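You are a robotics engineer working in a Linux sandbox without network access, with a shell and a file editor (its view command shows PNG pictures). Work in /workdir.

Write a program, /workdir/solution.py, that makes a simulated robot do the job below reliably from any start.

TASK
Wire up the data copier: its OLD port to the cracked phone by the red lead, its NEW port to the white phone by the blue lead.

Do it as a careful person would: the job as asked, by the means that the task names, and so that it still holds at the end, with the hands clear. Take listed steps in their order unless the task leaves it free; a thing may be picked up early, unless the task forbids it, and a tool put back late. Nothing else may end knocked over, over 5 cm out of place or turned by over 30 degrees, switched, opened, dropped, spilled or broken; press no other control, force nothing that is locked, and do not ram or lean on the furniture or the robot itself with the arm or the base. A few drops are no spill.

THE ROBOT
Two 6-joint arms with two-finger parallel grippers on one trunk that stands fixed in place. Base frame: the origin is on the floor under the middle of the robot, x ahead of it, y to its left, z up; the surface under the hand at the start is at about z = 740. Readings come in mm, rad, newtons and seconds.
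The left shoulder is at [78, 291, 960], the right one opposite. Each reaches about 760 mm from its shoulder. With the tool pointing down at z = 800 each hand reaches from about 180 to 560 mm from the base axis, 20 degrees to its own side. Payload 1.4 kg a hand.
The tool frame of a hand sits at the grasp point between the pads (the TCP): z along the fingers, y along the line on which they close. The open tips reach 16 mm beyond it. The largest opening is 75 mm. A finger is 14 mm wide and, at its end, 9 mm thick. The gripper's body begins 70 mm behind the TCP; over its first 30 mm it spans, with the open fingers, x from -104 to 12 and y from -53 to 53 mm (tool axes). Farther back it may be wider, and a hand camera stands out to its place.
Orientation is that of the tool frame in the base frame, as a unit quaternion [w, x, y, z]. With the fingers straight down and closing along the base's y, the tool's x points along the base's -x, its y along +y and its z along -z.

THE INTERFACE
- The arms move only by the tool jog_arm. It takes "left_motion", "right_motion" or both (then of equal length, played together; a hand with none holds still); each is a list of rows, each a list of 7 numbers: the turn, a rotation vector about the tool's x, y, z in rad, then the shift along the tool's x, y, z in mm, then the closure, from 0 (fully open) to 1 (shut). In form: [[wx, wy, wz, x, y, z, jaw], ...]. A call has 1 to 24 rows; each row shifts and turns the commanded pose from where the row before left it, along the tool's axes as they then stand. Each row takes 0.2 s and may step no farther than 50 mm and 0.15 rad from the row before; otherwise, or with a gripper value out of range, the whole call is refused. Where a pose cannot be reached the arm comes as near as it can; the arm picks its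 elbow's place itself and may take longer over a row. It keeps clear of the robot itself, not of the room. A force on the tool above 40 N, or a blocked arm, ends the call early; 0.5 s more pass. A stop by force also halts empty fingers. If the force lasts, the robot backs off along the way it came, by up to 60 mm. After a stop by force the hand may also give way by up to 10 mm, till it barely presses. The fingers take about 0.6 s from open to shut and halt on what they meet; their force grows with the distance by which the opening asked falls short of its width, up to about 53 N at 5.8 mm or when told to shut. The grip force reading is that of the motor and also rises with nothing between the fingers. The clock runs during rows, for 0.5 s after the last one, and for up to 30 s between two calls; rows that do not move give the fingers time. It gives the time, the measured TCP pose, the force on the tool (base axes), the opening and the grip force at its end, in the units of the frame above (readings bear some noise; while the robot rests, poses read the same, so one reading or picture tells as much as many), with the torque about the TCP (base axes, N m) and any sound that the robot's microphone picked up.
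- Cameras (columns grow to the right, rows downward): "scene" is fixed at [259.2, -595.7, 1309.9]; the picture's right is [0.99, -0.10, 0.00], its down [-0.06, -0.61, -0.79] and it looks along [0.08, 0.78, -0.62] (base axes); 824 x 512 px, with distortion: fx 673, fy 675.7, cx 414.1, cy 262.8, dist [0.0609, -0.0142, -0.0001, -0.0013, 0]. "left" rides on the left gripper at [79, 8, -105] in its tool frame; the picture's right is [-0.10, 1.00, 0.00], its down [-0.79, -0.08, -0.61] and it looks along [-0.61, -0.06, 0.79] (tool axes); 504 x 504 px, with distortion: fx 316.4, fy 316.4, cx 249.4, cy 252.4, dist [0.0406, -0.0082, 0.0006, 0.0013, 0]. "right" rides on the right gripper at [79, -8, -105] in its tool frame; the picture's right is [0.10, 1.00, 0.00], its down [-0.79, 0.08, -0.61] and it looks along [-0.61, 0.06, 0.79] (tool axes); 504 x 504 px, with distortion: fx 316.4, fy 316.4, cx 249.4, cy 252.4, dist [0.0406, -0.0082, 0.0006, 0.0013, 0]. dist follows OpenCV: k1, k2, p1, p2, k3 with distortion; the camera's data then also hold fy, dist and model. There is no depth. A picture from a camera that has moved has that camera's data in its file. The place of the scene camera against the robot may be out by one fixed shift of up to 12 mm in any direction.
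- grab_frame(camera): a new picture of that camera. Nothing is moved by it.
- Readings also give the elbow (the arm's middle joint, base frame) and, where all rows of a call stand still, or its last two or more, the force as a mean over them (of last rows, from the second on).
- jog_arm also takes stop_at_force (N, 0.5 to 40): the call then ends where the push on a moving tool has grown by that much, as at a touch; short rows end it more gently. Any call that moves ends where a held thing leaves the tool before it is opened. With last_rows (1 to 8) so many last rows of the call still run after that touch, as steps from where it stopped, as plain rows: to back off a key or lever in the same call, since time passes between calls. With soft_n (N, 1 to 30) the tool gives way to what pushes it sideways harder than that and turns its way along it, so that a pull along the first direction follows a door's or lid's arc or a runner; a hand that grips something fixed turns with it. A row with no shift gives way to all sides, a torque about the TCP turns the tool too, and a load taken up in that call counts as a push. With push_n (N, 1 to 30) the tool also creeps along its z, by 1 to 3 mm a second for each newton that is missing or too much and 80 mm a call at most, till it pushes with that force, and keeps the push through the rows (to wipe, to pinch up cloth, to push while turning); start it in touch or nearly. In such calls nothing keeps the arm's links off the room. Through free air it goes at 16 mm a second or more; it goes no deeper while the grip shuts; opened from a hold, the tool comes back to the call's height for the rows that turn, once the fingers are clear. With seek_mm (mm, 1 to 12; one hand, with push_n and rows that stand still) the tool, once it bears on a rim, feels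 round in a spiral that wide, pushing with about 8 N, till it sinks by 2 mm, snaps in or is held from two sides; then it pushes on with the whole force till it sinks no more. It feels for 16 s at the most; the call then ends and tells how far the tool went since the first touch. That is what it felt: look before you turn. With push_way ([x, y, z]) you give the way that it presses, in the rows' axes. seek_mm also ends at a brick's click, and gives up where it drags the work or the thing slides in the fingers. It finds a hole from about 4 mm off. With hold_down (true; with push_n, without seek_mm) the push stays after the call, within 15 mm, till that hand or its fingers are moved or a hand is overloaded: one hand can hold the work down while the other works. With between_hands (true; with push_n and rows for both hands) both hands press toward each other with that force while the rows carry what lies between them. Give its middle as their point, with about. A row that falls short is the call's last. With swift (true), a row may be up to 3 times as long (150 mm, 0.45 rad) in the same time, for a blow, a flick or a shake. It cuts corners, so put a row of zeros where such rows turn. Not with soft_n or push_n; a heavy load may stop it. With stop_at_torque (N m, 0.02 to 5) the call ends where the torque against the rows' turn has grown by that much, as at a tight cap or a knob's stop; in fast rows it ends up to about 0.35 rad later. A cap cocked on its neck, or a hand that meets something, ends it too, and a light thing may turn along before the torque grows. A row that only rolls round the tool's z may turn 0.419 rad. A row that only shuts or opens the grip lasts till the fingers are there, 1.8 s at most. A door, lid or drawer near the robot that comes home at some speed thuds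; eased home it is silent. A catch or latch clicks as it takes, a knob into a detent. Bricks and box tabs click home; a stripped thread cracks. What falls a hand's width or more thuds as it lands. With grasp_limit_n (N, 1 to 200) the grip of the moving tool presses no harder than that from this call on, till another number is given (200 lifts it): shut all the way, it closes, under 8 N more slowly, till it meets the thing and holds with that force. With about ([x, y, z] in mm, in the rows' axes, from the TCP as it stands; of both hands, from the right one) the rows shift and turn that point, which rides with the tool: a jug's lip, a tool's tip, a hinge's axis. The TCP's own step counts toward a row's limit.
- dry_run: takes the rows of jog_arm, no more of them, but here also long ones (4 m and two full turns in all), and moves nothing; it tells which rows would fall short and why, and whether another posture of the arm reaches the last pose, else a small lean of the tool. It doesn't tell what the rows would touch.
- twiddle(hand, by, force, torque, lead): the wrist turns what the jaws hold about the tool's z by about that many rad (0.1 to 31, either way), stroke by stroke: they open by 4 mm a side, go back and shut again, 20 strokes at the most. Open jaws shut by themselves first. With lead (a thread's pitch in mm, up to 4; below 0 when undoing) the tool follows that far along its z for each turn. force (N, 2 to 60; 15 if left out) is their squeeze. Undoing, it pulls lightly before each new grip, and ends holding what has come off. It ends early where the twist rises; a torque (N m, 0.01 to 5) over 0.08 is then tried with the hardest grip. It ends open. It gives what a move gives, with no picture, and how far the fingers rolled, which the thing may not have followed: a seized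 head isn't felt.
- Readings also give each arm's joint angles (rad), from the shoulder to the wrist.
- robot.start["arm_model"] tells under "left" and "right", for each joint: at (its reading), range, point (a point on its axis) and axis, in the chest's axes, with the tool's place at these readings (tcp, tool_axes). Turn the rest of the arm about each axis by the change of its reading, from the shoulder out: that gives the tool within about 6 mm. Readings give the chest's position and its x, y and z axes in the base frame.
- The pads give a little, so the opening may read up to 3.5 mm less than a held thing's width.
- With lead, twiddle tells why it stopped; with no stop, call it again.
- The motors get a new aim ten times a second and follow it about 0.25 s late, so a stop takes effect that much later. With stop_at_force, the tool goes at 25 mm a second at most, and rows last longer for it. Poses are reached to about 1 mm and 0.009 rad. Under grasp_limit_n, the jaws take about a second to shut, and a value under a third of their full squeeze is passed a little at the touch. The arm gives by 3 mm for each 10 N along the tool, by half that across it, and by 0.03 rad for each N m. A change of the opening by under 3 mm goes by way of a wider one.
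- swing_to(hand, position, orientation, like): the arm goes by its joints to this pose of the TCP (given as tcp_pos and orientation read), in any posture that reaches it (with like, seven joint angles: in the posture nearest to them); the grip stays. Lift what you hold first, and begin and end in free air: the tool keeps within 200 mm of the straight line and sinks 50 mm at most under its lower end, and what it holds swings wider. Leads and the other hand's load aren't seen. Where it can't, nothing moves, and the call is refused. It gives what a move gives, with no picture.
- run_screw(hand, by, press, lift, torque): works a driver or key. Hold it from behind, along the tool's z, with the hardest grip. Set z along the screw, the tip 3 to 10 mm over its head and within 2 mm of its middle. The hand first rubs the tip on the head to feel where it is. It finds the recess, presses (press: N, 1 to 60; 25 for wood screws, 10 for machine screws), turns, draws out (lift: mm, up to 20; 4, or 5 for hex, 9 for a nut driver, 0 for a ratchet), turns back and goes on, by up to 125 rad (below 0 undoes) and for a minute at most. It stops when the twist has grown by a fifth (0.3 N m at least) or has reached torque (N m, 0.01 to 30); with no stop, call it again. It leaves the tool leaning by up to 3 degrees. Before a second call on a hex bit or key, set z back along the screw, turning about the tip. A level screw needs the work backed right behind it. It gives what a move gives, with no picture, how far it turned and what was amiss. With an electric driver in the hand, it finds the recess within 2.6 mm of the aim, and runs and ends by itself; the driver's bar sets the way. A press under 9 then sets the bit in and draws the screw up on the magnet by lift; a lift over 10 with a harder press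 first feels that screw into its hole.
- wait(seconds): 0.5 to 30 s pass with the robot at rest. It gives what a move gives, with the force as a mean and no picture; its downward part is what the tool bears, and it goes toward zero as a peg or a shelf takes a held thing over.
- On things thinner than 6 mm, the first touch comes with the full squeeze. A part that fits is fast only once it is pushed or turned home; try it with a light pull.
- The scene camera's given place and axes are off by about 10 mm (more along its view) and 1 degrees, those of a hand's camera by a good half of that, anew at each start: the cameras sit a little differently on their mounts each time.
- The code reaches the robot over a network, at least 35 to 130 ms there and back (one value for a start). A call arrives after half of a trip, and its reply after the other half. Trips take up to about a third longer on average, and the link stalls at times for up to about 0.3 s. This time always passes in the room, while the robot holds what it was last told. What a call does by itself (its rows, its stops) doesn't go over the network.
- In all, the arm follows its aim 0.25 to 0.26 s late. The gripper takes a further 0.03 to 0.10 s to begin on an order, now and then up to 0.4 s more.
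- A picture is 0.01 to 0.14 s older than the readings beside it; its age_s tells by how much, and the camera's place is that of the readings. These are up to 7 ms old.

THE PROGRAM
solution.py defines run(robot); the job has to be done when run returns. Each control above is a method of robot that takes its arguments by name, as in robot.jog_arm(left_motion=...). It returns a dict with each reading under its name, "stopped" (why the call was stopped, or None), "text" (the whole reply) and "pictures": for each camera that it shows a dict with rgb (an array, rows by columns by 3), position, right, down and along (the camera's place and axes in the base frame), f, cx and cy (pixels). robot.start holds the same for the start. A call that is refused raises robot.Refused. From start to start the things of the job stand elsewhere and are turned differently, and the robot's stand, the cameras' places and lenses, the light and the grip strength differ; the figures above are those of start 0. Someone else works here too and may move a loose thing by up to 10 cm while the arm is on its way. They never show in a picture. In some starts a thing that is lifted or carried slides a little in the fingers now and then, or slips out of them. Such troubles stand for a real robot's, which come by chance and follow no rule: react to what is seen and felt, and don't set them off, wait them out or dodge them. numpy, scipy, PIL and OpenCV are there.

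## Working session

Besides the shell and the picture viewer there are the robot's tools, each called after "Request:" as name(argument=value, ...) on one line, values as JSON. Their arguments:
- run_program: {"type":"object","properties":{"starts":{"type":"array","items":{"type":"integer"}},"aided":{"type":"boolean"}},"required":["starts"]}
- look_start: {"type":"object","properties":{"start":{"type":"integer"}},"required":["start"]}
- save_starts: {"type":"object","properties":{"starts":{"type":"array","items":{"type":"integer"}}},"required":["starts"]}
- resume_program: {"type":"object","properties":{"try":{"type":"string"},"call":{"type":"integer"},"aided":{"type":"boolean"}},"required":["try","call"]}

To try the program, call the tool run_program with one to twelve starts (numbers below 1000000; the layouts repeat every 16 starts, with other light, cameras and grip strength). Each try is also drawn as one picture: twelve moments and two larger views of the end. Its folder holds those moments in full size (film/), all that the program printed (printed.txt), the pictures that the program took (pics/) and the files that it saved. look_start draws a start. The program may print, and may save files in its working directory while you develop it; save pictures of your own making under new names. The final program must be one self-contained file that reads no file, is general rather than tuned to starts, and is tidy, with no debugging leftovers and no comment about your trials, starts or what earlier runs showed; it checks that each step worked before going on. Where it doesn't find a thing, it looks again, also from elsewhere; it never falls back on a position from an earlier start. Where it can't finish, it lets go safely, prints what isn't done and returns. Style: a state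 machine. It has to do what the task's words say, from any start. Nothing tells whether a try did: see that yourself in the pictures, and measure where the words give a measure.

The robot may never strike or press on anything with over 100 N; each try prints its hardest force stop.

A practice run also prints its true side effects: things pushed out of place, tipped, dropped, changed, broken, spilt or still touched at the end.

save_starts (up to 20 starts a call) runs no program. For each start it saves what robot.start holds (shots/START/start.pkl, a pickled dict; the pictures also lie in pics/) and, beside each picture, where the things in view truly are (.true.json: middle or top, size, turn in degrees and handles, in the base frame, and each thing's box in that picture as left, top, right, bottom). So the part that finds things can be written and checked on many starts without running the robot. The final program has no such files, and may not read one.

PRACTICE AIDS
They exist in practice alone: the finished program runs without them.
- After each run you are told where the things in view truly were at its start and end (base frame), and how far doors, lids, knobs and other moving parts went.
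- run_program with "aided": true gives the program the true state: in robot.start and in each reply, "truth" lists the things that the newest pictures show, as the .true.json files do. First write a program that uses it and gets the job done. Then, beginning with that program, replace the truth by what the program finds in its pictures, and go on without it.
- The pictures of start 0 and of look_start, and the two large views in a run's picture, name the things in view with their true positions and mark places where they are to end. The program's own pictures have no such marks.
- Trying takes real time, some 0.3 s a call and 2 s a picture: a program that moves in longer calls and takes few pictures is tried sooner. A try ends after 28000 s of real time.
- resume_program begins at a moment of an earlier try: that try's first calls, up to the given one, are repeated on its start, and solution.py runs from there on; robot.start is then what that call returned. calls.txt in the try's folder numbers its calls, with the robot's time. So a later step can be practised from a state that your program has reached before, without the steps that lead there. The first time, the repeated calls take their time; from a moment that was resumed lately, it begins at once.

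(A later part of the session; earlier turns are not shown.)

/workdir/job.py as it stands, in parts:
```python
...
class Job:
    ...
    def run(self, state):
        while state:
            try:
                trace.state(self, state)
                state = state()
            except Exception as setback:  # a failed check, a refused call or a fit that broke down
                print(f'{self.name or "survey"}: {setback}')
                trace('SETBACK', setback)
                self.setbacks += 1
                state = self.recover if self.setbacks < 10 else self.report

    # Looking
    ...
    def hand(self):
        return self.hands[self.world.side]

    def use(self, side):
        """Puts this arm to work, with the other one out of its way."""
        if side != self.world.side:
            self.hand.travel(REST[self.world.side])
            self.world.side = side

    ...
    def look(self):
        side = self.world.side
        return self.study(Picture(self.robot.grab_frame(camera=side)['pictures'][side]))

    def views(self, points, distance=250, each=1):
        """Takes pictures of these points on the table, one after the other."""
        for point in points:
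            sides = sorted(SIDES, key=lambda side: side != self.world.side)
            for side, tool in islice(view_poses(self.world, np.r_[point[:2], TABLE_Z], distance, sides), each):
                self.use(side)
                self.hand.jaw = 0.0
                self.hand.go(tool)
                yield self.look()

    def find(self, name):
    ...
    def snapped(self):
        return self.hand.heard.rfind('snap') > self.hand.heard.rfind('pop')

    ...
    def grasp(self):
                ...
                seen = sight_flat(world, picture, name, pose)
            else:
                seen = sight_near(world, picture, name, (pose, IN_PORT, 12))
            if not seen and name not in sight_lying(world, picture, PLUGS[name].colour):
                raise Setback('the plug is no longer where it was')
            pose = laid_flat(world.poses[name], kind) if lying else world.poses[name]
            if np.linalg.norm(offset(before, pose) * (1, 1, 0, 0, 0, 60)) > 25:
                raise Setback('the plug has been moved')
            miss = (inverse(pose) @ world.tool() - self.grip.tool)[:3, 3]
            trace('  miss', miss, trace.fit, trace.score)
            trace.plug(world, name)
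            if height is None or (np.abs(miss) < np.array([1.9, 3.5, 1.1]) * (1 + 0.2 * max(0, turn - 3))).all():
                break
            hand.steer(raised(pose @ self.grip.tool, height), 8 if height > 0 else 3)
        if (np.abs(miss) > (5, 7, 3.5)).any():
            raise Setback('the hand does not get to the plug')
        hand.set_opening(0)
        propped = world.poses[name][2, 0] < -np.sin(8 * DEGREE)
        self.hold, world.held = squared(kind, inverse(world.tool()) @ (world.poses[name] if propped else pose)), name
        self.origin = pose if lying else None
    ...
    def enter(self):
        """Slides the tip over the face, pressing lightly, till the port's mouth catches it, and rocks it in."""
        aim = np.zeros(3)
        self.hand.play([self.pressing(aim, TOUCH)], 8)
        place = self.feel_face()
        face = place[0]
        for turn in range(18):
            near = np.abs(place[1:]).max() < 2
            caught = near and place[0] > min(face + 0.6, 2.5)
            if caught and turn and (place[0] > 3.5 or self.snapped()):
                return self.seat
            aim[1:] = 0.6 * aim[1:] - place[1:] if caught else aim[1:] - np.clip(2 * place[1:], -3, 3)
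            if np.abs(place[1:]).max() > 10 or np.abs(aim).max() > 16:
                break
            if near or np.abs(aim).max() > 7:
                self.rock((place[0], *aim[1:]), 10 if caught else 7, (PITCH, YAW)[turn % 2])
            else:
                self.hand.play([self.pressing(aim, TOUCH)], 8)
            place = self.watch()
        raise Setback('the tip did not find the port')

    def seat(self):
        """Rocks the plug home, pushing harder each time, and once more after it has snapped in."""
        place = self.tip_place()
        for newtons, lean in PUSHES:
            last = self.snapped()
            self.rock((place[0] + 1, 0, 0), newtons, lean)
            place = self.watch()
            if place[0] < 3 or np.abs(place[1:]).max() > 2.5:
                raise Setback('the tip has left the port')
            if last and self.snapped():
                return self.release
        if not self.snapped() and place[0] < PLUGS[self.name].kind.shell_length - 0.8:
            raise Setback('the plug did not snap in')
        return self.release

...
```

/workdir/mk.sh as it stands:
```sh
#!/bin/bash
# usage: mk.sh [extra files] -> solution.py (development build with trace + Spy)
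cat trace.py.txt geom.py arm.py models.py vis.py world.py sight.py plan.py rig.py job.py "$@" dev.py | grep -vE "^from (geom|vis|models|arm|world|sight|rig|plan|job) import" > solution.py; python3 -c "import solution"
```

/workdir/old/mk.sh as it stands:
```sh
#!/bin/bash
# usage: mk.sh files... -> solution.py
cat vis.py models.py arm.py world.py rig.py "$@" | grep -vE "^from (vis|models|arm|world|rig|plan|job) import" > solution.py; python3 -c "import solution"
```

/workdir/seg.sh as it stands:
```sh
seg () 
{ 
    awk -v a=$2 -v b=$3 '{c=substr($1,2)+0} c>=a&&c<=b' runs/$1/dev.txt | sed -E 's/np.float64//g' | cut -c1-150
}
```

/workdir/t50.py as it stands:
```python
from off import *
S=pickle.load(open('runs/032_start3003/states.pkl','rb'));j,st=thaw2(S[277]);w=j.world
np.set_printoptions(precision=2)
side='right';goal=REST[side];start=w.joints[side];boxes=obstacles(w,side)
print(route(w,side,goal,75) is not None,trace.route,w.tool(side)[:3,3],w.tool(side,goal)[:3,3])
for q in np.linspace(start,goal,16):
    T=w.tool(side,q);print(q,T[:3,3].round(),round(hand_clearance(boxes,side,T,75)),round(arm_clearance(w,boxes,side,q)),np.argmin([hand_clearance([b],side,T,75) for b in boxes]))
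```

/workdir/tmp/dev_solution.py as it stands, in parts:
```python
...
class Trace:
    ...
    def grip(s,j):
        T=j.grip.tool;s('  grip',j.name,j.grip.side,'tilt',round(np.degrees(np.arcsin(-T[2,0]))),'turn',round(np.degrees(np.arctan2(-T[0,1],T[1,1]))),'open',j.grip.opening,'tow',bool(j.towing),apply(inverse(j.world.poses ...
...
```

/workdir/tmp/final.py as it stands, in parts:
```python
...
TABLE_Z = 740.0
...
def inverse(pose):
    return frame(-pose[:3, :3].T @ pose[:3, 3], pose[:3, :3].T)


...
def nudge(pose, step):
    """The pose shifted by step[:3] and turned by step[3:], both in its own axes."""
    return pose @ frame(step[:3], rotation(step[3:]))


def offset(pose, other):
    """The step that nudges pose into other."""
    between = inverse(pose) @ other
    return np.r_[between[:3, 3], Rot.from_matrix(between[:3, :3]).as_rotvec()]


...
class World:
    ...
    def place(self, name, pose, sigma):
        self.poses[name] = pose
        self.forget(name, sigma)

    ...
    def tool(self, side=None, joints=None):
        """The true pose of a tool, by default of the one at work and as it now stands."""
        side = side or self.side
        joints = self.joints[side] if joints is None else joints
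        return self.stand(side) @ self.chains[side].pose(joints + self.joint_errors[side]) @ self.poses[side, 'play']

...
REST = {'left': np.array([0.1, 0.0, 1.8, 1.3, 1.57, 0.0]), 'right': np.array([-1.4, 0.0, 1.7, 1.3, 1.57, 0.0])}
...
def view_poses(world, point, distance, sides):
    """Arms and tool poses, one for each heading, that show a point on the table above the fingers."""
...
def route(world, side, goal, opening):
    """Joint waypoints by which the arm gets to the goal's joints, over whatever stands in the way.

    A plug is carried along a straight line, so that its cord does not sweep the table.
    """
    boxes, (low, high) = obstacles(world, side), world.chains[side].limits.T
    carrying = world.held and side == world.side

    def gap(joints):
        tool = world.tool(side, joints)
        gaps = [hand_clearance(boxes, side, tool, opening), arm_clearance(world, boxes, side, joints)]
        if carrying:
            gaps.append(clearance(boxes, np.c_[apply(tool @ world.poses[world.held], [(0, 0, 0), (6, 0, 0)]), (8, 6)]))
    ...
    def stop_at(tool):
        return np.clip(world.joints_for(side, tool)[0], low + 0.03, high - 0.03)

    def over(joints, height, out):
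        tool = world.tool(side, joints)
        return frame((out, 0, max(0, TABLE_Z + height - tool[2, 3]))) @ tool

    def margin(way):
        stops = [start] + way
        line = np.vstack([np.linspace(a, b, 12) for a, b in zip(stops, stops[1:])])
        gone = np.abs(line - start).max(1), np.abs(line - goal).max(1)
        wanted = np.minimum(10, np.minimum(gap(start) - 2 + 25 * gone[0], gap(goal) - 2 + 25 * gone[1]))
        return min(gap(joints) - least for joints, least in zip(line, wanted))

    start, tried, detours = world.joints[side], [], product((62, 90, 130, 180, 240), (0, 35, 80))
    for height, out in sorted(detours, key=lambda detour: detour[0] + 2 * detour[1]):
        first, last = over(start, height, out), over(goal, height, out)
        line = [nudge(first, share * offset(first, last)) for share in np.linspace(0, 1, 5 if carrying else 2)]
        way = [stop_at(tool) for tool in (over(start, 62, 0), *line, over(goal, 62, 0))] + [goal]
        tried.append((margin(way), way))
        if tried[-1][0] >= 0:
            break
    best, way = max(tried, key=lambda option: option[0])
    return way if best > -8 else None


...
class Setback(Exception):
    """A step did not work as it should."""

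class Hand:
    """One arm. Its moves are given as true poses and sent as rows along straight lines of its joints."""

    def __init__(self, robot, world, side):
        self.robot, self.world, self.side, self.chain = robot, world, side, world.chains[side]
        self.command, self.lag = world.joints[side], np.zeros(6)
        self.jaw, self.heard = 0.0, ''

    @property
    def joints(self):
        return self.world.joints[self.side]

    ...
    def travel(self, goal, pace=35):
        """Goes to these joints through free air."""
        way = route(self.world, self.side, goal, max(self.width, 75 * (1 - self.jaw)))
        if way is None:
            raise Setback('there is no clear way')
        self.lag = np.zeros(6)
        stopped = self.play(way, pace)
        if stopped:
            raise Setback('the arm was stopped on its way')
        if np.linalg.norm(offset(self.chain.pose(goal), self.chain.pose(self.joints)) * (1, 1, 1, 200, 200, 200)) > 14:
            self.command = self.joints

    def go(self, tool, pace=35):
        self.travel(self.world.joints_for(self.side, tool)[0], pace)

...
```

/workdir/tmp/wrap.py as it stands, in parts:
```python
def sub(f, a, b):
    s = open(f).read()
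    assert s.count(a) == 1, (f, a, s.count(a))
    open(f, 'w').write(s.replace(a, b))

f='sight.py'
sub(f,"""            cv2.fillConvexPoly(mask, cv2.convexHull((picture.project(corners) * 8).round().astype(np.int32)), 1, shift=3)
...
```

```bash
cd /workdir && cat > tmp/e.py <<'EOF'
exec(open('tmp/wrap.py').read().split("f='sight.py'")[0])
s=open('plan.py').read()
a=s.index("    start, tried, detours = ");b=s.index("        tried.append((margin(way), way))")
s=s[:a]+'''    def detours():
        choices = product((62, 90, 130, 180, 240), (0, 35, 80))
        for height, out in sorted(choices, key=lambda choice: choice[0] + 2 * choice[1]):
            first, last = over(start, height, out), over(goal, height, out)
            shares = np.linspace(0, 1, 5 if carrying else 2)
            yield [stop_at(nudge(first, share * offset(first, last))) for share in shares]
        if not carrying:
            yield [np.r_[joints[0], REST[side][1:]] for joints in (start, goal)]

    start, tried = world.joints[side], []
    for detour in detours():
        way = [stop_at(over(start, 62, 0)), *detour, stop_at(over(goal, 62, 0)), goal]
'''+s[b:]
open('plan.py','w').write(s)
sub('plan.py',"""    A plug is carried along a straight line, so that its cord does not sweep the table.
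""","""    A plug is carried along a straight line, so that its cord does not sweep the table. An empty arm
    that finds no other way folds up before it swings round.
""")
sub('rig.py','''class Hand:
''','''class NoWay(Setback):
    """The arm cannot get to a pose without touching something."""


class Hand:
''')
sub('rig.py',"raise Setback('there is no clear way')","raise NoWay('there is no clear way')")
sub('job.py',"""            for side, tool in islice(view_poses(self.world, np.r_[point[:2], TABLE_Z], distance, sides), each):
                self.use(side)
                self.hand.jaw = 0.0
                self.hand.go(tool)
                yield self.look()
""","""            poses = view_poses(self.world, np.r_[point[:2], TABLE_Z], distance, sides)
            yield from islice((self.look() for side, tool in poses if self.go_to_view(side, tool)), each)
""")
sub('job.py',"""    def views(self, points""","""    def go_to_view(self, side, tool):
        \"\"\"Takes an open hand to this pose; tells whether there was a clear way.\"\"\"
        try:
            self.use(side)
            self.hand.jaw = 0.0
            self.hand.go(tool)
        except NoWay:
            return False
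        return True

    def views(self, points""")
sub('job.py',"""                state = self.recover if self.setbacks < 10 else self.report
""","""                state = self.recover if self.setbacks < 10 else self.withdraw if self.setbacks == 10 else self.report
""")
sub('job.py',"""            miss = (inverse(pose) @ world.tool() - self.grip.tool)[:3, 3]
""","""            miss = (inverse(pose) @ world.tool() - self.grip.tool)[:3, 3] + (0.9, 0, 0)  # rather too far back
""")
sub('job.py',"np.array([1.9, 3.5, 1.1])","np.array([2.8, 3.5, 1.1])")
EOF
python3 tmp/e.py; ./mk.sh; OMP_NUM_THREADS=1 python3 t50.py | head -1; python3 final.py tmp/final.py; tail -n +52 tmp/survey.txt | grep -E "direct|NONE|180"; wc -l tmp/survey.txt
```

```text
True (16, np.float64(37.3)) [485.09   2.35 854.64] [ 113.54 -559.94 1012.37]
False 120 1704 lines
379,200 [ 409. -127.] direct: [['l34', 'r34', 'l40', 'r40'], ['l28', 'l34', 'l40', 'l22'], ['l34', 'r34', 'l40', 'r40'], ['r8', 'r4']]
   0 180 w:l34 | s:l28 | w:l34 tow [-41. 210.][-110.  -80.] | s:r4 | w:l34 21
429,300 [515. -91.] direct: [['l34', 'r34', 'l40', 'r40'], ['l40', 'l46'], ['l34', 'r34', 'l40', 'r40'], ['r28', 'l34', 'r34', 'l40']]
479,150 [ 445. -233.] direct: [['r34', 'l40', 'r40', 'l46'], ['r40', 'l46', 'r46', 'r28'], ['r34', 'r40', 'l46', 'r46'], ['r28', 'r22', 'r15', 'r8']]
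86 tmp/survey.txt
```

```bash
cd /workdir && ./mk.sh scramble.py
```

```text
(no output)
```

Request:
run_program(starts=[3014,3016,3010,3013,3009,3015], aided=true)

```text
start 3014: the program ran to its end; ended at 652 s after 296 calls; force stops 0; side effects: none; picture: runs/033_start3014/film.png
truly, at the start (base frame, mm): red data lead middle [395.0, -7.0, 742.0]; wide red plug middle [407.0, -122.0, 744.0], turned -122.0 degrees; small red plug middle [507.0, -3.0, 744.0], turned -140.0 degrees; blue data lead middle [180.0, -188.0, 742.0]; wide blue plug middle [296.0, -177.0, 744.0], turned -136.0 degrees; small blue plug middle [200.0, -299.0, 744.0], turned -118.0 degrees; mailer left inner wall middle [93.0, -409.0, 741.0], turned to 0.0 degrees (shut 90.0, open 0.0); mailer left wall top middle [68.0, -434.0, 741.0], turned to 0.0 degrees (shut 90.0, open 0.0); mailer left outer wall middle [43.0, -459.0, 741.0], turned to -0.0 degrees (shut 90.0, open 0.0)
truly, at the end (base frame, mm): red data lead middle [382.0, -85.0, 761.0]; wide red plug middle [387.0, -200.0, 779.0], turned -135.0 degrees; small red plug middle [495.0, -92.0, 774.0], turned -135.0 degrees; blue data lead middle [226.0, -241.0, 759.0]; wide blue plug middle [341.0, -245.0, 778.0], turned -135.0 degrees; small blue plug middle [233.0, -354.0, 774.0], turned -135.0 degrees; mailer left inner wall middle [93.0, -409.0, 741.0], turned to 0.0 degrees (shut 90.0, open 0.0); mailer left wall top middle [68.0, -434.0, 741.0], turned to 0.0 degrees (shut 90.0, open 0.0); mailer left outer wall middle [43.0, -459.0, 741.0], turned to -0.0 degrees (shut 90.0, open 0.0)
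truly, parts that move: mailer left inner wall turns from 90 (shut) to 0 (open) degrees: 0 at the start, 0 to 0 on the way, 0 at the end; mailer left wall top turns from 90 (shut) to 0 (open) degrees: 0 at the start, 0 to 0 on the way, 0 at the end; mailer left outer wall turns from 90 (shut) to 0 (open) degrees: -0 at the start, -0 to -0 on the way, -0 at the end; mailer left front ear turns from 90 (shut) to 0 (open) degrees: -0 at the start, -0 to -0 on the way, -0 at the end; mailer left back ear turns from 90 (shut) to 0 (open) degrees: 0 at the start, 0 to 0 on the way, 0 at the end; mailer left lid wing turns from 90 (shut) to 0 (open) degrees: 0 at the start, 0 to 0 on the way, 0 at the end; mailer front wall turns from 90 (shut) to 0 (open) degrees: 0 at the start, 0 to 0 on the way, 0 at the end; mailer lid turns from 90 (shut) to 0 (open) degrees: -0 at the start, -0 to -0 on the way, -0 at the end
All four plugs are home.

start 3016: the program ran to its end; ended at 785 s after 373 calls; force stops 0; side effects: none; picture: runs/033_start3016/film.png
truly, at the start (base frame, mm): red data lead middle [464.0, 76.0, 742.0]; wide red plug middle [434.0, -36.0, 744.0], turned -143.0 degrees; small red plug middle [570.0, 39.0, 744.0], turned -161.0 degrees; blue data lead middle [135.0, -154.0, 742.0]; wide blue plug middle [238.0, -101.0, 744.0], turned -115.0 degrees; small blue plug middle [194.0, -250.0, 744.0], turned -97.0 degrees; mailer left inner wall middle [93.0, -338.0, 741.0], turned to 0.0 degrees (shut 90.0, open 0.0); mailer left back ear middle [97.0, -458.0, 741.0], turned to 0.0 degrees (shut 90.0, open 0.0); mailer left lid wing middle [154.0, -527.0, 741.0], turned to 0.0 degrees (shut 90.0, open 0.0)
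truly, at the end (base frame, mm): red data lead middle [382.0, -14.0, 763.0]; wide red plug middle [387.0, -130.0, 779.0], turned -135.0 degrees; small red plug middle [495.0, -22.0, 774.0], turned -135.0 degrees; blue data lead middle [226.0, -170.0, 761.0]; wide blue plug middle [342.0, -175.0, 779.0], turned -135.0 degrees; small blue plug middle [233.0, -283.0, 774.0], turned -135.0 degrees; mailer left inner wall middle [93.0, -338.0, 741.0], turned to 0.0 degrees (shut 90.0, open 0.0); mailer left wall top middle [68.0, -363.0, 741.0], turned to 0.0 degrees (shut 90.0, open 0.0); mailer left outer wall middle [43.0, -388.0, 741.0], turned to -0.0 degrees (shut 90.0, open 0.0); mailer left back ear middle [97.0, -458.0, 741.0], turned to 0.0 degrees (shut 90.0, open 0.0); mailer left lid wing middle [154.0, -527.0, 741.0], turned to 0.0 degrees (shut 90.0, open 0.0); mailer left front ear middle [-27.0, -334.0, 741.0], turned to -0.0 degrees (shut 90.0, open 0.0)
truly, parts that move: mailer left inner wall turns from 90 (shut) to 0 (open) degrees: 0 at the start, 0 to 0 on the way, 0 at the end; mailer left back ear turns from 90 (shut) to 0 (open) degrees: 0 at the start, 0 to 0 on the way, 0 at the end; mailer left lid wing turns from 90 (shut) to 0 (open) degrees: 0 at the start, 0 to 0 on the way, 0 at the end; mailer tuck flap turns from 90 (shut) to 0 (open) degrees: -0 at the start, -0 to -0 on the way, -0 at the end; mailer lid turns from 90 (shut) to 0 (open) degrees: -0 at the start, -0 to -0 on the way, -0 at the end; mailer back wall turns from 90 (shut) to 0 (open) degrees: -0 at the start, -0 to -0 on the way, -0 at the end; mailer right lid wing turns from 90 (shut) to 0 (open) degrees: 0 at the start, 0 to 0 on the way, 0 at the end; mailer right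 back ear turns from 90 (shut) to 0 (open) degrees: 0 at the start, 0 to 0 on the way, 0 at the end
small blue plug: the plug is not seen in the fingers
small blue plug: the tip has left the port
small blue plug: the tip did not find the port
All four plugs are home.

start 3010: the program ran to its end; ended at 620 s after 326 calls; force stops 0; side effects: none; picture: runs/033_start3010/film.png
truly, at the start (base frame, mm): red data lead middle [417.0, 81.0, 742.0]; wide red plug middle [427.0, -35.0, 744.0], turned -123.0 degrees; small red plug middle [529.0, 82.0, 744.0], turned -141.0 degrees; blue data lead middle [194.0, 8.0, 740.0]; wide blue plug middle [309.0, 16.0, 745.0], turned -137.0 degrees; small blue plug middle [211.0, -103.0, 744.0], turned -119.0 degrees; mailer left inner wall middle [129.0, -303.0, 741.0], turned to 0.0 degrees (shut 90.0, open 0.0)
truly, at the end (base frame, mm): red data lead middle [417.0, 21.0, 762.0]; wide red plug middle [422.0, -94.0, 779.0], turned -135.0 degrees; small red plug middle [531.0, 14.0, 774.0], turned -135.0 degrees; blue data lead middle [262.0, -134.0, 763.0]; wide blue plug middle [377.0, -139.0, 779.0], turned -135.0 degrees; small blue plug middle [269.0, -248.0, 774.0], turned -135.0 degrees; mailer left inner wall middle [129.0, -303.0, 741.0], turned to 0.0 degrees (shut 90.0, open 0.0); mailer left wall top middle [104.0, -328.0, 741.0], turned to 0.0 degrees (shut 90.0, open 0.0); mailer left outer wall middle [78.0, -353.0, 741.0], turned to -0.0 degrees (shut 90.0, open 0.0); mailer left back ear middle [133.0, -423.0, 741.0], turned to 0.0 degrees (shut 90.0, open 0.0)
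truly, parts that move: mailer left inner wall turns from 90 (shut) to 0 (open) degrees: 0 at the start, 0 to 0 on the way, 0 at the end; mailer left back ear turns from 90 (shut) to 0 (open) degrees: 0 at the start, 0 to 0 on the way, 0 at the end; mailer left lid wing turns from 90 (shut) to 0 (open) degrees: 0 at the start, 0 to 0 on the way, 0 at the end; mailer tuck flap turns from 90 (shut) to 0 (open) degrees: -0 at the start, -0 to -0 on the way, -0 at the end; mailer lid turns from 90 (shut) to 0 (open) degrees: -0 at the start, -0 to -0 on the way, -0 at the end; mailer back wall turns from 90 (shut) to 0 (open) degrees: -0 at the start, -0 to -0 on the way, -0 at the end; mailer right lid wing turns from 90 (shut) to 0 (open) degrees: 0 at the start, 0 to 0 on the way, 0 at the end; mailer left outer wall turns from 90 (shut) to 0 (open) degrees: -0 at the start, -0 to -0 on the way, -0 at the end
All four plugs are home.

start 3013: the program ran to its end; ended at 698 s after 340 calls; force stops 0; side effects: none; picture: runs/033_start3013/film.png
truly, at the start (base frame, mm): red data lead middle [446.0, 129.0, 742.0]; wide red plug middle [385.0, 30.0, 744.0], turned -160.0 degrees; small red plug middle [536.0, 62.0, 744.0], turned -178.0 degrees; blue data lead middle [264.0, -54.0, 742.0]; wide blue plug middle [357.0, -122.0, 744.0], turned -178.0 degrees; small blue plug middle [204.0, -149.0, 744.0], turned -160.0 degrees; mailer left inner wall middle [129.0, -303.0, 741.0], turned to 0.0 degrees (shut 90.0, open 0.0); mailer left lid wing middle [189.0, -492.0, 741.0], turned to 0.0 degrees (shut 90.0, open 0.0)
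truly, at the end (base frame, mm): red data lead middle [417.0, 21.0, 763.0]; wide red plug middle [422.0, -94.0, 779.0], turned -135.0 degrees; small red plug middle [531.0, 14.0, 774.0], turned -135.0 degrees; blue data lead middle [262.0, -134.0, 762.0]; wide blue plug middle [377.0, -139.0, 779.0], turned -135.0 degrees; small blue plug middle [269.0, -248.0, 774.0], turned -135.0 degrees; mailer left inner wall middle [129.0, -303.0, 741.0], turned to 0.0 degrees (shut 90.0, open 0.0); mailer left lid wing middle [189.0, -492.0, 741.0], turned to 0.0 degrees (shut 90.0, open 0.0)
truly, parts that move: mailer left inner wall turns from 90 (shut) to 0 (open) degrees: 0 at the start, 0 to 0 on the way, 0 at the end; mailer left lid wing turns from 90 (shut) to 0 (open) degrees: 0 at the start, 0 to 0 on the way, 0 at the end; mailer left back ear turns from 90 (shut) to 0 (open) degrees: 0 at the start, 0 to 0 on the way, 0 at the end; mailer front wall turns from 90 (shut) to 0 (open) degrees: 0 at the start, 0 to 0 on the way, 0 at the end; mailer back wall turns from 90 (shut) to 0 (open) degrees: -0 at the start, -0 to -0 on the way, -0 at the end; mailer lid turns from 90 (shut) to 0 (open) degrees: -0 at the start, -0 to -0 on the way, -0 at the end; mailer right back ear turns from 90 (shut) to 0 (open) degrees: 0 at the start, 0 to 0 on the way, 0 at the end; mailer right outer wall turns from 90 (shut) to 0 (open) degrees: -0 at the start, -0 to -0 on the way, -0 at the end
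All four plugs are home.

start 3009: the program ran to its end; ended at 692 s after 344 calls; force stops 0; side effects: none; picture: runs/033_start3009/film.png
truly, at the start (base frame, mm): red data lead middle [556.0, 89.0, 742.0]; wide red plug middle [500.0, -12.0, 744.0], turned -157.0 degrees; small red plug middle [649.0, 27.0, 744.0], turned -175.0 degrees; blue data lead middle [256.0, -79.0, 742.0]; wide blue plug middle [369.0, -54.0, 744.0], turned -129.0 degrees; small blue plug middle [289.0, -187.0, 744.0], turned -111.0 degrees; mailer left inner wall middle [164.0, -338.0, 741.0], turned to 0.0 degrees (shut 90.0, open 0.0)
truly, at the end (base frame, mm): red data lead middle [453.0, -14.0, 763.0]; wide red plug middle [457.0, -130.0, 779.0], turned -135.0 degrees; small red plug middle [566.0, -21.0, 774.0], turned -135.0 degrees; blue data lead middle [297.0, -170.0, 763.0]; wide blue plug middle [412.0, -175.0, 780.0], turned -135.0 degrees; small blue plug middle [304.0, -283.0, 774.0], turned -135.0 degrees; mailer left inner wall middle [164.0, -338.0, 741.0], turned to 0.0 degrees (shut 90.0, open 0.0); mailer left wall top middle [139.0, -363.0, 741.0], turned to 0.0 degrees (shut 90.0, open 0.0); mailer left outer wall middle [114.0, -388.0, 741.0], turned to -0.0 degrees (shut 90.0, open 0.0); mailer left back ear middle [168.0, -458.0, 741.0], turned to 0.0 degrees (shut 90.0, open 0.0)
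truly, parts that move: mailer left inner wall turns from 90 (shut) to 0 (open) degrees: 0 at the start, 0 to 0 on the way, 0 at the end; mailer left wall top turns from 90 (shut) to 0 (open) degrees: 0 at the start, 0 to 0 on the way, 0 at the end; mailer left outer wall turns from 90 (shut) to 0 (open) degrees: -0 at the start, -0 to -0 on the way, -0 at the end; mailer left back ear turns from 90 (shut) to 0 (open) degrees: 0 at the start, 0 to 0 on the way, 0 at the end; mailer lid turns from 90 (shut) to 0 (open) degrees: -0 at the start, -0 to -0 on the way, -0 at the end; mailer tuck flap turns from 90 (shut) to 0 (open) degrees: -0 at the start, -0 to -0 on the way, -0 at the end; mailer back wall turns from 90 (shut) to 0 (open) degrees: -0 at the start, -0 to -0 on the way, -0 at the end; mailer left lid wing turns from 90 (shut) to 0 (open) degrees: 0 at the start, 0 to 0 on the way, 0 at the end
All four plugs are home.

start 3015: the program ran to its end; ended at 535 s after 280 calls; force stops 0; side effects: none; picture: runs/033_start3015/film.png
truly, at the start (base frame, mm): red data lead middle [539.0, 39.0, 742.0]; wide red plug middle [529.0, -77.0, 744.0], turned -133.0 degrees; small red plug middle [650.0, 20.0, 744.0], turned -151.0 degrees; blue data lead middle [232.0, -106.0, 739.0]; wide blue plug middle [343.0, -70.0, 744.0], turned -124.0 degrees; small blue plug middle [275.0, -209.0, 744.0], turned -106.0 degrees; mailer left inner wall middle [199.0, -373.0, 741.0], turned to 0.0 degrees (shut 90.0, open 0.0); mailer left wall top middle [174.0, -398.0, 741.0], turned to 0.0 degrees (shut 90.0, open 0.0); mailer left outer wall middle [149.0, -424.0, 741.0], turned to -0.0 degrees (shut 90.0, open 0.0); mailer left front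 ear middle [79.0, -369.0, 741.0], turned to -0.0 degrees (shut 90.0, open 0.0)
truly, at the end (base frame, mm): red data lead middle [483.0, -82.0, 791.0]; wide red plug middle [493.0, -165.0, 778.0], turned -135.0 degrees; small red plug middle [601.0, -57.0, 774.0], turned -135.0 degrees; blue data lead middle [332.0, -205.0, 762.0]; wide blue plug middle [448.0, -210.0, 779.0], turned -135.0 degrees; small blue plug middle [340.0, -318.0, 774.0], turned -135.0 degrees; mailer left inner wall middle [199.0, -373.0, 741.0], turned to 0.0 degrees (shut 90.0, open 0.0); mailer left wall top middle [174.0, -398.0, 741.0], turned to 0.0 degrees (shut 90.0, open 0.0); mailer left outer wall middle [149.0, -424.0, 741.0], turned to -0.0 degrees (shut 90.0, open 0.0); mailer left front ear middle [79.0, -369.0, 741.0], turned to -0.0 degrees (shut 90.0, open 0.0)
truly, parts that move: mailer left inner wall turns from 90 (shut) to 0 (open) degrees: 0 at the start, 0 to 0 on the way, 0 at the end; mailer left wall top turns from 90 (shut) to 0 (open) degrees: 0 at the start, 0 to 0 on the way, 0 at the end; mailer left outer wall turns from 90 (shut) to 0 (open) degrees: -0 at the start, -0 to -0 on the way, -0 at the end; mailer left front ear turns from 90 (shut) to 0 (open) degrees: -0 at the start, -0 to -0 on the way, -0 at the end; mailer left lid wing turns from 90 (shut) to 0 (open) degrees: 0 at the start, 0 to 0 on the way, 0 at the end; mailer front wall turns from 90 (shut) to 0 (open) degrees: 0 at the start, 0 to 0 on the way, 0 at the end; mailer back wall turns from 90 (shut) to 0 (open) degrees: -0 at the start, -0 to -0 on the way, -0 at the end; mailer left back ear turns from 90 (shut) to 0 (open) degrees: 0 at the start, 0 to 0 on the way, 0 at the end
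All four plugs are home.
```

View /workdir/runs/033_start3015/film.png

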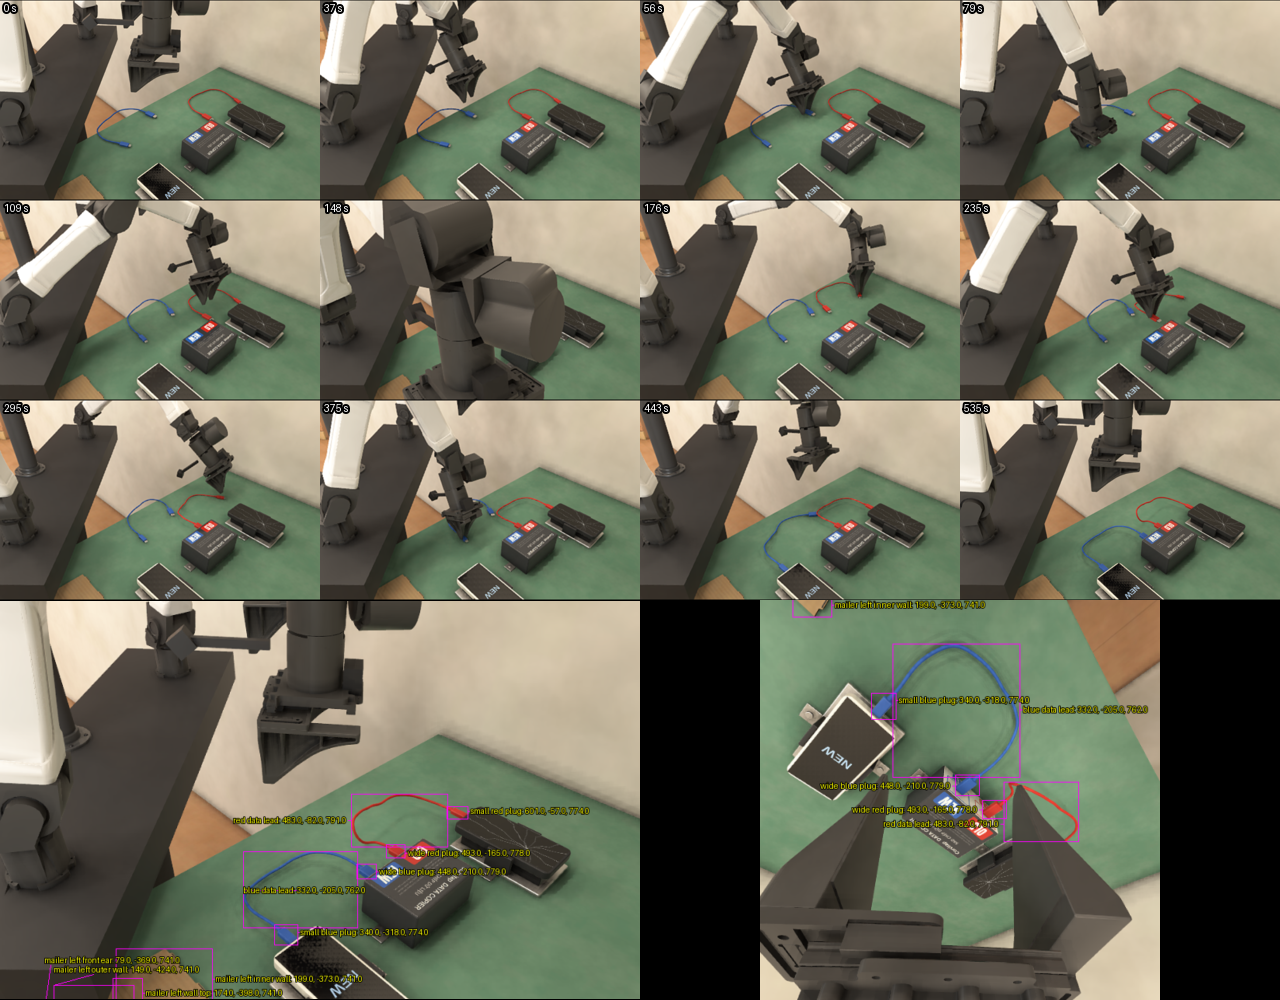

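```bash
cd /workdir && . seg.sh; c=$(grep -m1 SETBACK runs/033_start3016/dev.txt | cut -d' ' -f1 | tr -d c); seg 033_start3016 $((c-14)) $((c+110)) | grep -vE "travel|plug \[|patch" | cut -c1-125 | head -95
```

```text
c189 p81 STATE grasp small blue plug
c192 p82   miss [ 0.1  0.8 53.9] (6, 0, 0.92) 0.87
c194 p83   miss [-1.3 -0.9 29.9] (6, 0, 0.92) 0.85
c196 p84   miss [ 1.3  0.5 12.1] (6, 0, 0.92) 0.86
c198 p85   miss [-0.   0.3 -1.3] (6, 0, 0.92) 0.84
c200 p86   miss [ 0.2 -0.2 -1.2] (6, 0, 0.92) 0.85
c201 p86   width 11.5
c203 p87 SETBACK the plug is not seen in the fingers
c203 p87 STATE recover small blue plug
c203 p87 STATE tow small blue plug
c203 p87 STATE carry small blue plug
c203 p87 STATE set_down small blue plug
c203 p87   lay at [ -60.  -105.1    4.     0.     0.   -25. ]
c205 p88    tip [-53.7  76.   -9.4  -0.3  -0.  -24.8] H [9.9 9. ] -151.8 0.92 0.6 F [-1. -0.  2.] 89
c207 p89    tip [-51.9  77.3 -20.8  -0.2  -0.1 -25. ] H [9.9 9. ] -151.8 0.92 0.53 F [0. 1. 0.] 89
c210 p89 STATE choose small blue plug
c210 p89 STATE locate small blue plug
c215 p91   grip small blue plug right tilt 4 turn -27 open 32 tow False [ -76.  -94. -162.   60.]
c215 p91 STATE grasp small blue plug
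c217 p92   miss [ 0.4 -1.5 55.9] (6, 0, 0.93) 0.89
c219 p93   miss [ 1.1  0.9 30.5] (6, 0, 0.92) 0.86
c221 p94   miss [ 0.7  0.9 12.8] (6, 0, 0.91) 0.8
c223 p95   miss [ 1.   0.9 -0.4] (6, 0, 0.86) 0.79
c224 p95   width 11.7
c226 p96    tip [-68.5  82.4  -0.6  -0.2  -0.  -14.3] H [-11.   13.9] 4.0 0.92 0.84 F [ 0.  0. -2.] 90
c226 p96 STATE tow small blue plug
c226 p96 STATE carry small blue plug
c228 p97    tip [-10.8  -0.3  17.6  -0.3   0.   -0.2] H [-11.3  14.8] 4.0 0.93 0.86 F [ 2.  2. -1.] 97
c230 p98    tip [-7.9  0.2  7.8 -0.1 -0.1 -0.3] H [-11.3  14.8] 4.0 0.91 0.85 F [-0.  0.  0.] 97
c232 p99    tip [-6.5  0.5  0.9  0.1 -0.1  0.2] H [-11.2  14.7] 4.0 0.92 0.86 F [1. 0. 0.] 97
c234 p100    tip [-4.4  0.  -0.1 -0.1  0.1  0.1] H [-11.2  14.7] 4.0 0.92 0.85 F [-1. -1.  1.] 97
c234 p100 STATE enter small blue plug
c236 p101    tip [ 2.4  3.3  0.3  0.6 -0.4  0.1] H [-11.3  14.8] 4.0 0.88 0.86 F [-4.  0.  2.] 97
c236 p101   face [2.  3.3 0.7]
c238 p102    tip [2.4 2.6 0.4 1.1 0.2 0. ] H [-11.2  14.6] 4.0 0.87 0.83 F [-4.  1.  0.] 97
c240 p103    tip [ 2.1  0.9 -0.8  1.2  0.3 -0. ] H [-10.7  14.7] 4.0 0.85 0.74 F [-1.  1.  0.] 94
c241 p103   rock 7 1 [ 2.1 -7.8 -0.5]
c242 p104    tip [ 4.3  0.1 -0.8  1.9 -0.1 -0.1] H [-10.6  14.7] 4.0 0.81 0.73 F [-2.  2. -6.] 94
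c242 p104 STATE seat small blue plug
c243 p104   !!  snap
c243 p104   rock 12 1 [5.3 0.  0. ]
c244 p105   slid [ 0.4  0.2 -3.9 -0.  -0.   0. ]
c244 p105    tip [ 8.9  0.1 -4.1  0.3 -0.5 -0.1] H [-11.1  18.3] 4.0 0.88 0.9 F [-0. -1. -4.] 95
c244 p105 SETBACK the tip has left the port
c244 p105 STATE recover small blue plug
c244 p105 STATE draw_out small blue plug
c246 p106    tip [ 8.7 -0.  -3.7 -0.7 -3.2 -0.1] H [-11.2  18.5] 4.0 0.81 0.71 F [  4.   1. -11.] 98
c248 p107    tip [ 9.5  0.1 -4.9 -0.8 -3.7 -0.4] H [-11.9  19.7] 4.0 0.81 0.89 F [  8.   1. -13.] 98
c249 p107   !!  pop
c250 p108    tip [-8.7  1.8  3.3  0.2  0.8  0.4] H [-12.4  17.2] 4.0 0.94 0.78 F [-0.  0. -0.] 93
c251 p108 STATE tow small blue plug
c251 p108 STATE carry small blue plug
c253 p109    tip [-9.9 -0.2 19.2  0.1  0.2 -0.2] H [-12.2  17.1] 4.0 0.93 0.74 F [2. 0. 1.] 94
c255 p110    tip [-8.6  1.3  8.1  0.3  0.1 -0.1] H [-11.8  17.1] 3.9 0.93 0.66 F [1. 0. 1.] 94
c257 p111    tip [-6.  -0.5  0.8  0.2  0.   0.1] H [-12.3  17.1] 4.0 0.93 0.77 F [-0. -0.  1.] 94
c259 p112    tip [-3.2  1.3 -0.4 -0.3  0.3  0.1] H [-12.3  17.2] 4.0 0.91 0.73 F [-1. -0.  0.] 94
c259 p112 STATE enter small blue plug
c261 p113    tip [ 3.3  1.9  0.3  0.3 -0.9 -0.1] H [-12.  17.] 3.9 0.87 0.75 F [-4.  1. -1.] 95
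c261 p113   face [3.  1.9 0.7]
c262 p113   rock 10 1 [ 3.  -1.9 -0.7]
c263 p114    tip [ 3.2  0.9  0.7  0.8 -0.   0.1] H [-11.9  16.4] 3.9 0.86 0.77 F [-4. -1. -0.] 94
c264 p114   rock 10 2 [ 3.2 -2.1 -1.1]
c265 p115    tip [ 3.1  0.4  0.5  0.5  0.4 -0.1] H [-11.8  16.4] 3.9 0.86 0.77 F [-2.  0.  1.] 94
c266 p115   rock 10 1 [ 3.1 -1.6 -1.2]
c267 p116    tip [ 3.1 -0.  -0.2  0.5 -0.2  0. ] H [-11.8  16.4] 3.9 0.81 0.77 F [-1.  1. -1.] 94
c268 p116   rock 10 2 [ 3.1 -1.  -0.5]
c269 p117    tip [ 3.1 -0.1  0.5 -0.   0.1  0.1] H [-11.8  16.4] 3.9 0.83 0.77 F [-1.  1.  0.] 94
c270 p117   rock 10 1 [ 3.1 -0.5 -0.8]
c271 p118    tip [ 3.1 -0.5  0.2  0.5 -0.2  0.1] H [-11.8  16.4] 3.9 0.83 0.77 F [-1.  1. -0.] 94
c272 p118   rock 10 2 [ 3.1  0.2 -0.6]
c273 p119    tip [ 3.1 -0.6  0.6 -0.1  0.1  0.1] H [-11.9  16.4] 3.9 0.9 0.77 F [-1.  2. -1.] 94
c274 p119   rock 10 1 [ 3.1  0.7 -1. ]
c275 p120    tip [ 3.1 -0.7 -0.1  0.1 -0.3  0.1] H [-11.8  16.4] 3.9 0.86 0.77 F [-2.  1. -2.] 94
c276 p120   rock 10 2 [ 3.1  1.1 -0.5]
c277 p121    tip [ 3.2 -0.4  0.5 -0.3  0.   0.2] H [-11.9  16.4] 3.9 0.86 0.77 F [-2. -1.  0.] 94
c278 p121   rock 10 1 [ 3.2  1.1 -0.9]
c279 p122    tip [ 3.1 -0.5  0.5 -0.2  0.1 -0.1] H [-11.8  16.4] 3.9 0.84 0.77 F [-1.  1. -0.] 94
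c280 p122   rock 10 2 [ 3.1  1.2 -1. ]
c281 p123    tip [ 3.2 -0.   0.3 -0.4  0.   0.2] H [-11.8  16.5] 3.9 0.83 0.77 F [-3. -1.  0.] 94
c282 p123   rock 10 1 [ 3.2  0.8 -0.9]
c283 p124    tip [ 3.   0.1  0.6  0.2 -0.2  0.2] H [-11.8  16.4] 3.9 0.85 0.77 F [-2.  1. -1.] 94
c284 p124   rock 10 2 [ 3.   0.4 -1.1]
c285 p125    tip [ 3.1  0.1  0.6 -0.1  0.1  0.2] H [-11.8  16.4] 3.9 0.83 0.77 F [-2.  2.  1.] 94
c286 p125   rock 10 1 [ 3.1  0.1 -1.3]
c287 p126    tip [ 3.1  0.1 -0.2  0.3 -0.2  0. ] H [-11.8  16.5] 3.9 0.81 0.77 F [-3. -1.  0.] 94
c288 p126   rock 10 2 [ 3.1  0.  -0.5]
c289 p127    tip [ 3.1  0.   0.6 -0.2 -0.1 -0. ] H [-11.8  16.4] 3.9 0.84 0.77 F [ 0.  3. -2.] 94
c290 p127   rock 10 1 [ 3.1 -0.  -0.9]
c291 p128    tip [ 3.1 -0.1  0.9  0.1  0.2  0.2] H [-11.8  16.5] 3.9 0.89 0.77 F [-2. -1. -0.] 94
c292 p128   rock 10 2 [ 3.1  0.1 -1.5]
c293 p129    tip [ 3.1  0.2  0.9 -0.  -0.   0.1] H [-11.8  16.4] 3.9 0.89 0.77 F [-3. -1. -1.] 94
c294 p129   rock 10 1 [ 3.1 -0.1 -1.8]
c295 p130    tip [ 3.2  0.1  0.1  0.3 -0.4  0.1] H [-11.8  16.5] 3.9 0.81 0.77 F [-5. -1.  1.] 94
c296 p130   rock 10 2 [ 3.2 -0.2 -1.2]
c297 p131    tip [ 3.2 -0.1  1.2 -0.   0.2  0.2] H [-11.8  16.5] 3.9 0.89 0.77 F [-2.  1. -1.] 94
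```

```bash
cd /workdir && cat > tmp/e.py <<'EOF'
exec(open('tmp/wrap.py').read().split("f='sight.py'")[0])
sub('job.py',"""        face = place[0]
""","""        face, catches = place[0], 0
""")
sub('job.py',"""            if caught and turn and (place[0] > 3.5 or self.snapped()):
""","""            catches += caught
            if caught and turn and (place[0] > 3.5 or self.snapped() or catches > 6):
""")
sub('job.py',"""            if place[0] < 3 or np.abs(place[1:]).max() > 2.5:
                raise Setback('the tip has left the port')
            if last and self.snapped():
                return self.release
""","""            astray = place[0] < 3 or np.abs(place[1:]).max() > 2.5
            if self.snapped() and (last or astray):
                return self.release
            if astray:
                raise Setback('the tip has left the port')
""")
EOF
python3 tmp/e.py; python3 final.py tmp/final.py; tail -n +69 tmp/survey.txt | cut -c1-110 | grep -E "direct|NONE|/180|/155|/205|tow"; wc -l tmp/survey.txt; pgrep -f t45b
```

```text
False 120 1706 lines
429,300 [515. -91.] direct: [['l34', 'r34', 'l40', 'r40'], ['l40', 'l46'], ['l34', 'r34', 'l40', 'r40'], ['r28
   1 372 w:l34 tow [-192. -122.][-50. 140.] | s:l40 | s:r28 | w:l46/15 22
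   8 349 w:l34 tow [-184. -106.][-50. 160.] | s:l40 | s:r28 | w:l34 23
479,150 [ 445. -233.] direct: [['r34', 'l40', 'r40', 'l46'], ['r40', 'l46', 'r46', 'r28'], ['r34', 'r40', 'l46
   0 215 w:r34 | s:l46 | w:l46 tow [ -4. 159.][-110. -120.] | s:r8 | w:l46 21
   1 301 w:l40 tow [-192. -122.][-50. 140.] | s:r40 | s:r8 | w:l46/15 24
   3 253 w:r34 | s:l46 | w:r34 tow [-155.   99.][ -50. -180.] | s:r8 | w:r34 58
   4 235 w:r34 | s:r40 | w:l40/-15 tow [-44. 138.][ -50. -160.] | s:r22 | w:l40/-15 57
   10 208 w:l40 | s:l46 | w:r34 tow [-30. 152.][ -90. -140.] | s:r8 | w:r34 40
   11 207 w:r34 | s:l46 | w:r34 tow [-32. 136.][ -70. -160.] | s:r8 | w:r34 36
   14 259 w:r34 | s:r40 | w:r34 tow [-79. 157.][ -50. -140.] | s:r28 | w:r34 48
   15 274 w:r34 | s:r40 | w:r34 tow [-103.  173.][ -50. -120.] | s:r28 | w:r34 58
479,100 [ 409. -268.] direct: [['r34', 'r40', 'l46', 'r46'], ['r28', 'r34', 'l40', 'r40'], ['r34', 'r40', 'l46
   0 180 w:r34 | s:l40 | w:l46 tow [-41. 210.][-110.  -80.] | s:r4 | w:l46 25
   1 266 w:l46 tow [-176.  -80.][-30. 180.] | s:r28 | s:r0/-15* | w:l46/15 45
   2 222 w:r34 | s:r28 | w:r34 tow [-168.  257.][-150.  -40.] | s:r4 | w:r34 31
   3 217 w:r34 | s:l40 | w:r34/-15 tow [-118.  150.][ -50. -140.] | s:r4 | w:r34 30
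   4 200 w:r34 | s:r28 | w:r0/-15* tow [-46. 178.][ -50. -120.] | s:r8 | w:r-8* 66
   5 208 w:l46 | s:l40 | w:r34/15 tow [-83. 217.][-110.  -80.] | s:r4 | w:r34/15 52
   7 217 w:r34 | s:l40 | w:l46/-27 tow [-147.  238.][-130.  -60.] | s:r4 | w:l46/-27 47
   8 242 w:r34 | s:l46/15* | w:r0* tow [-124.  193.][ -70. -100.] | s:r8/-15* | w:r0* 65
   10 173 w:l46 | s:l40 | w:r34 tow [-41. 174.][ -90. -120.] | s:r8/-15* | w:r34 33
   11 172 w:r34 | s:r28 | w:r34 tow [-43. 177.][ -70. -120.] | s:r4 | w:r34 21
   14 224 w:r34 | s:r28 | w:l46 tow [-73. 177.][ -50. -120.] | s:r8 | w:l46 16
   15 239 w:r34 | s:r28 | w:r34 tow [-103.  173.][ -50. -120.] | s:r8 | w:r34 19
479,250 [ 515. -162.] direct: [['r34', 'l40', 'r40', 'l46'], ['l46'], ['r34', 'l40', 'r40', 'l46'], ['r28', 'r
   1 372 w:l40 tow [-192. -122.][-50. 140.] | s:l46 | s:r28 | w:l46/15 17
   8 349 w:l40 tow [-184. -106.][-50. 160.] | s:l46 | s:r28 | w:r34 26
133 tmp/survey.txt
8900
```

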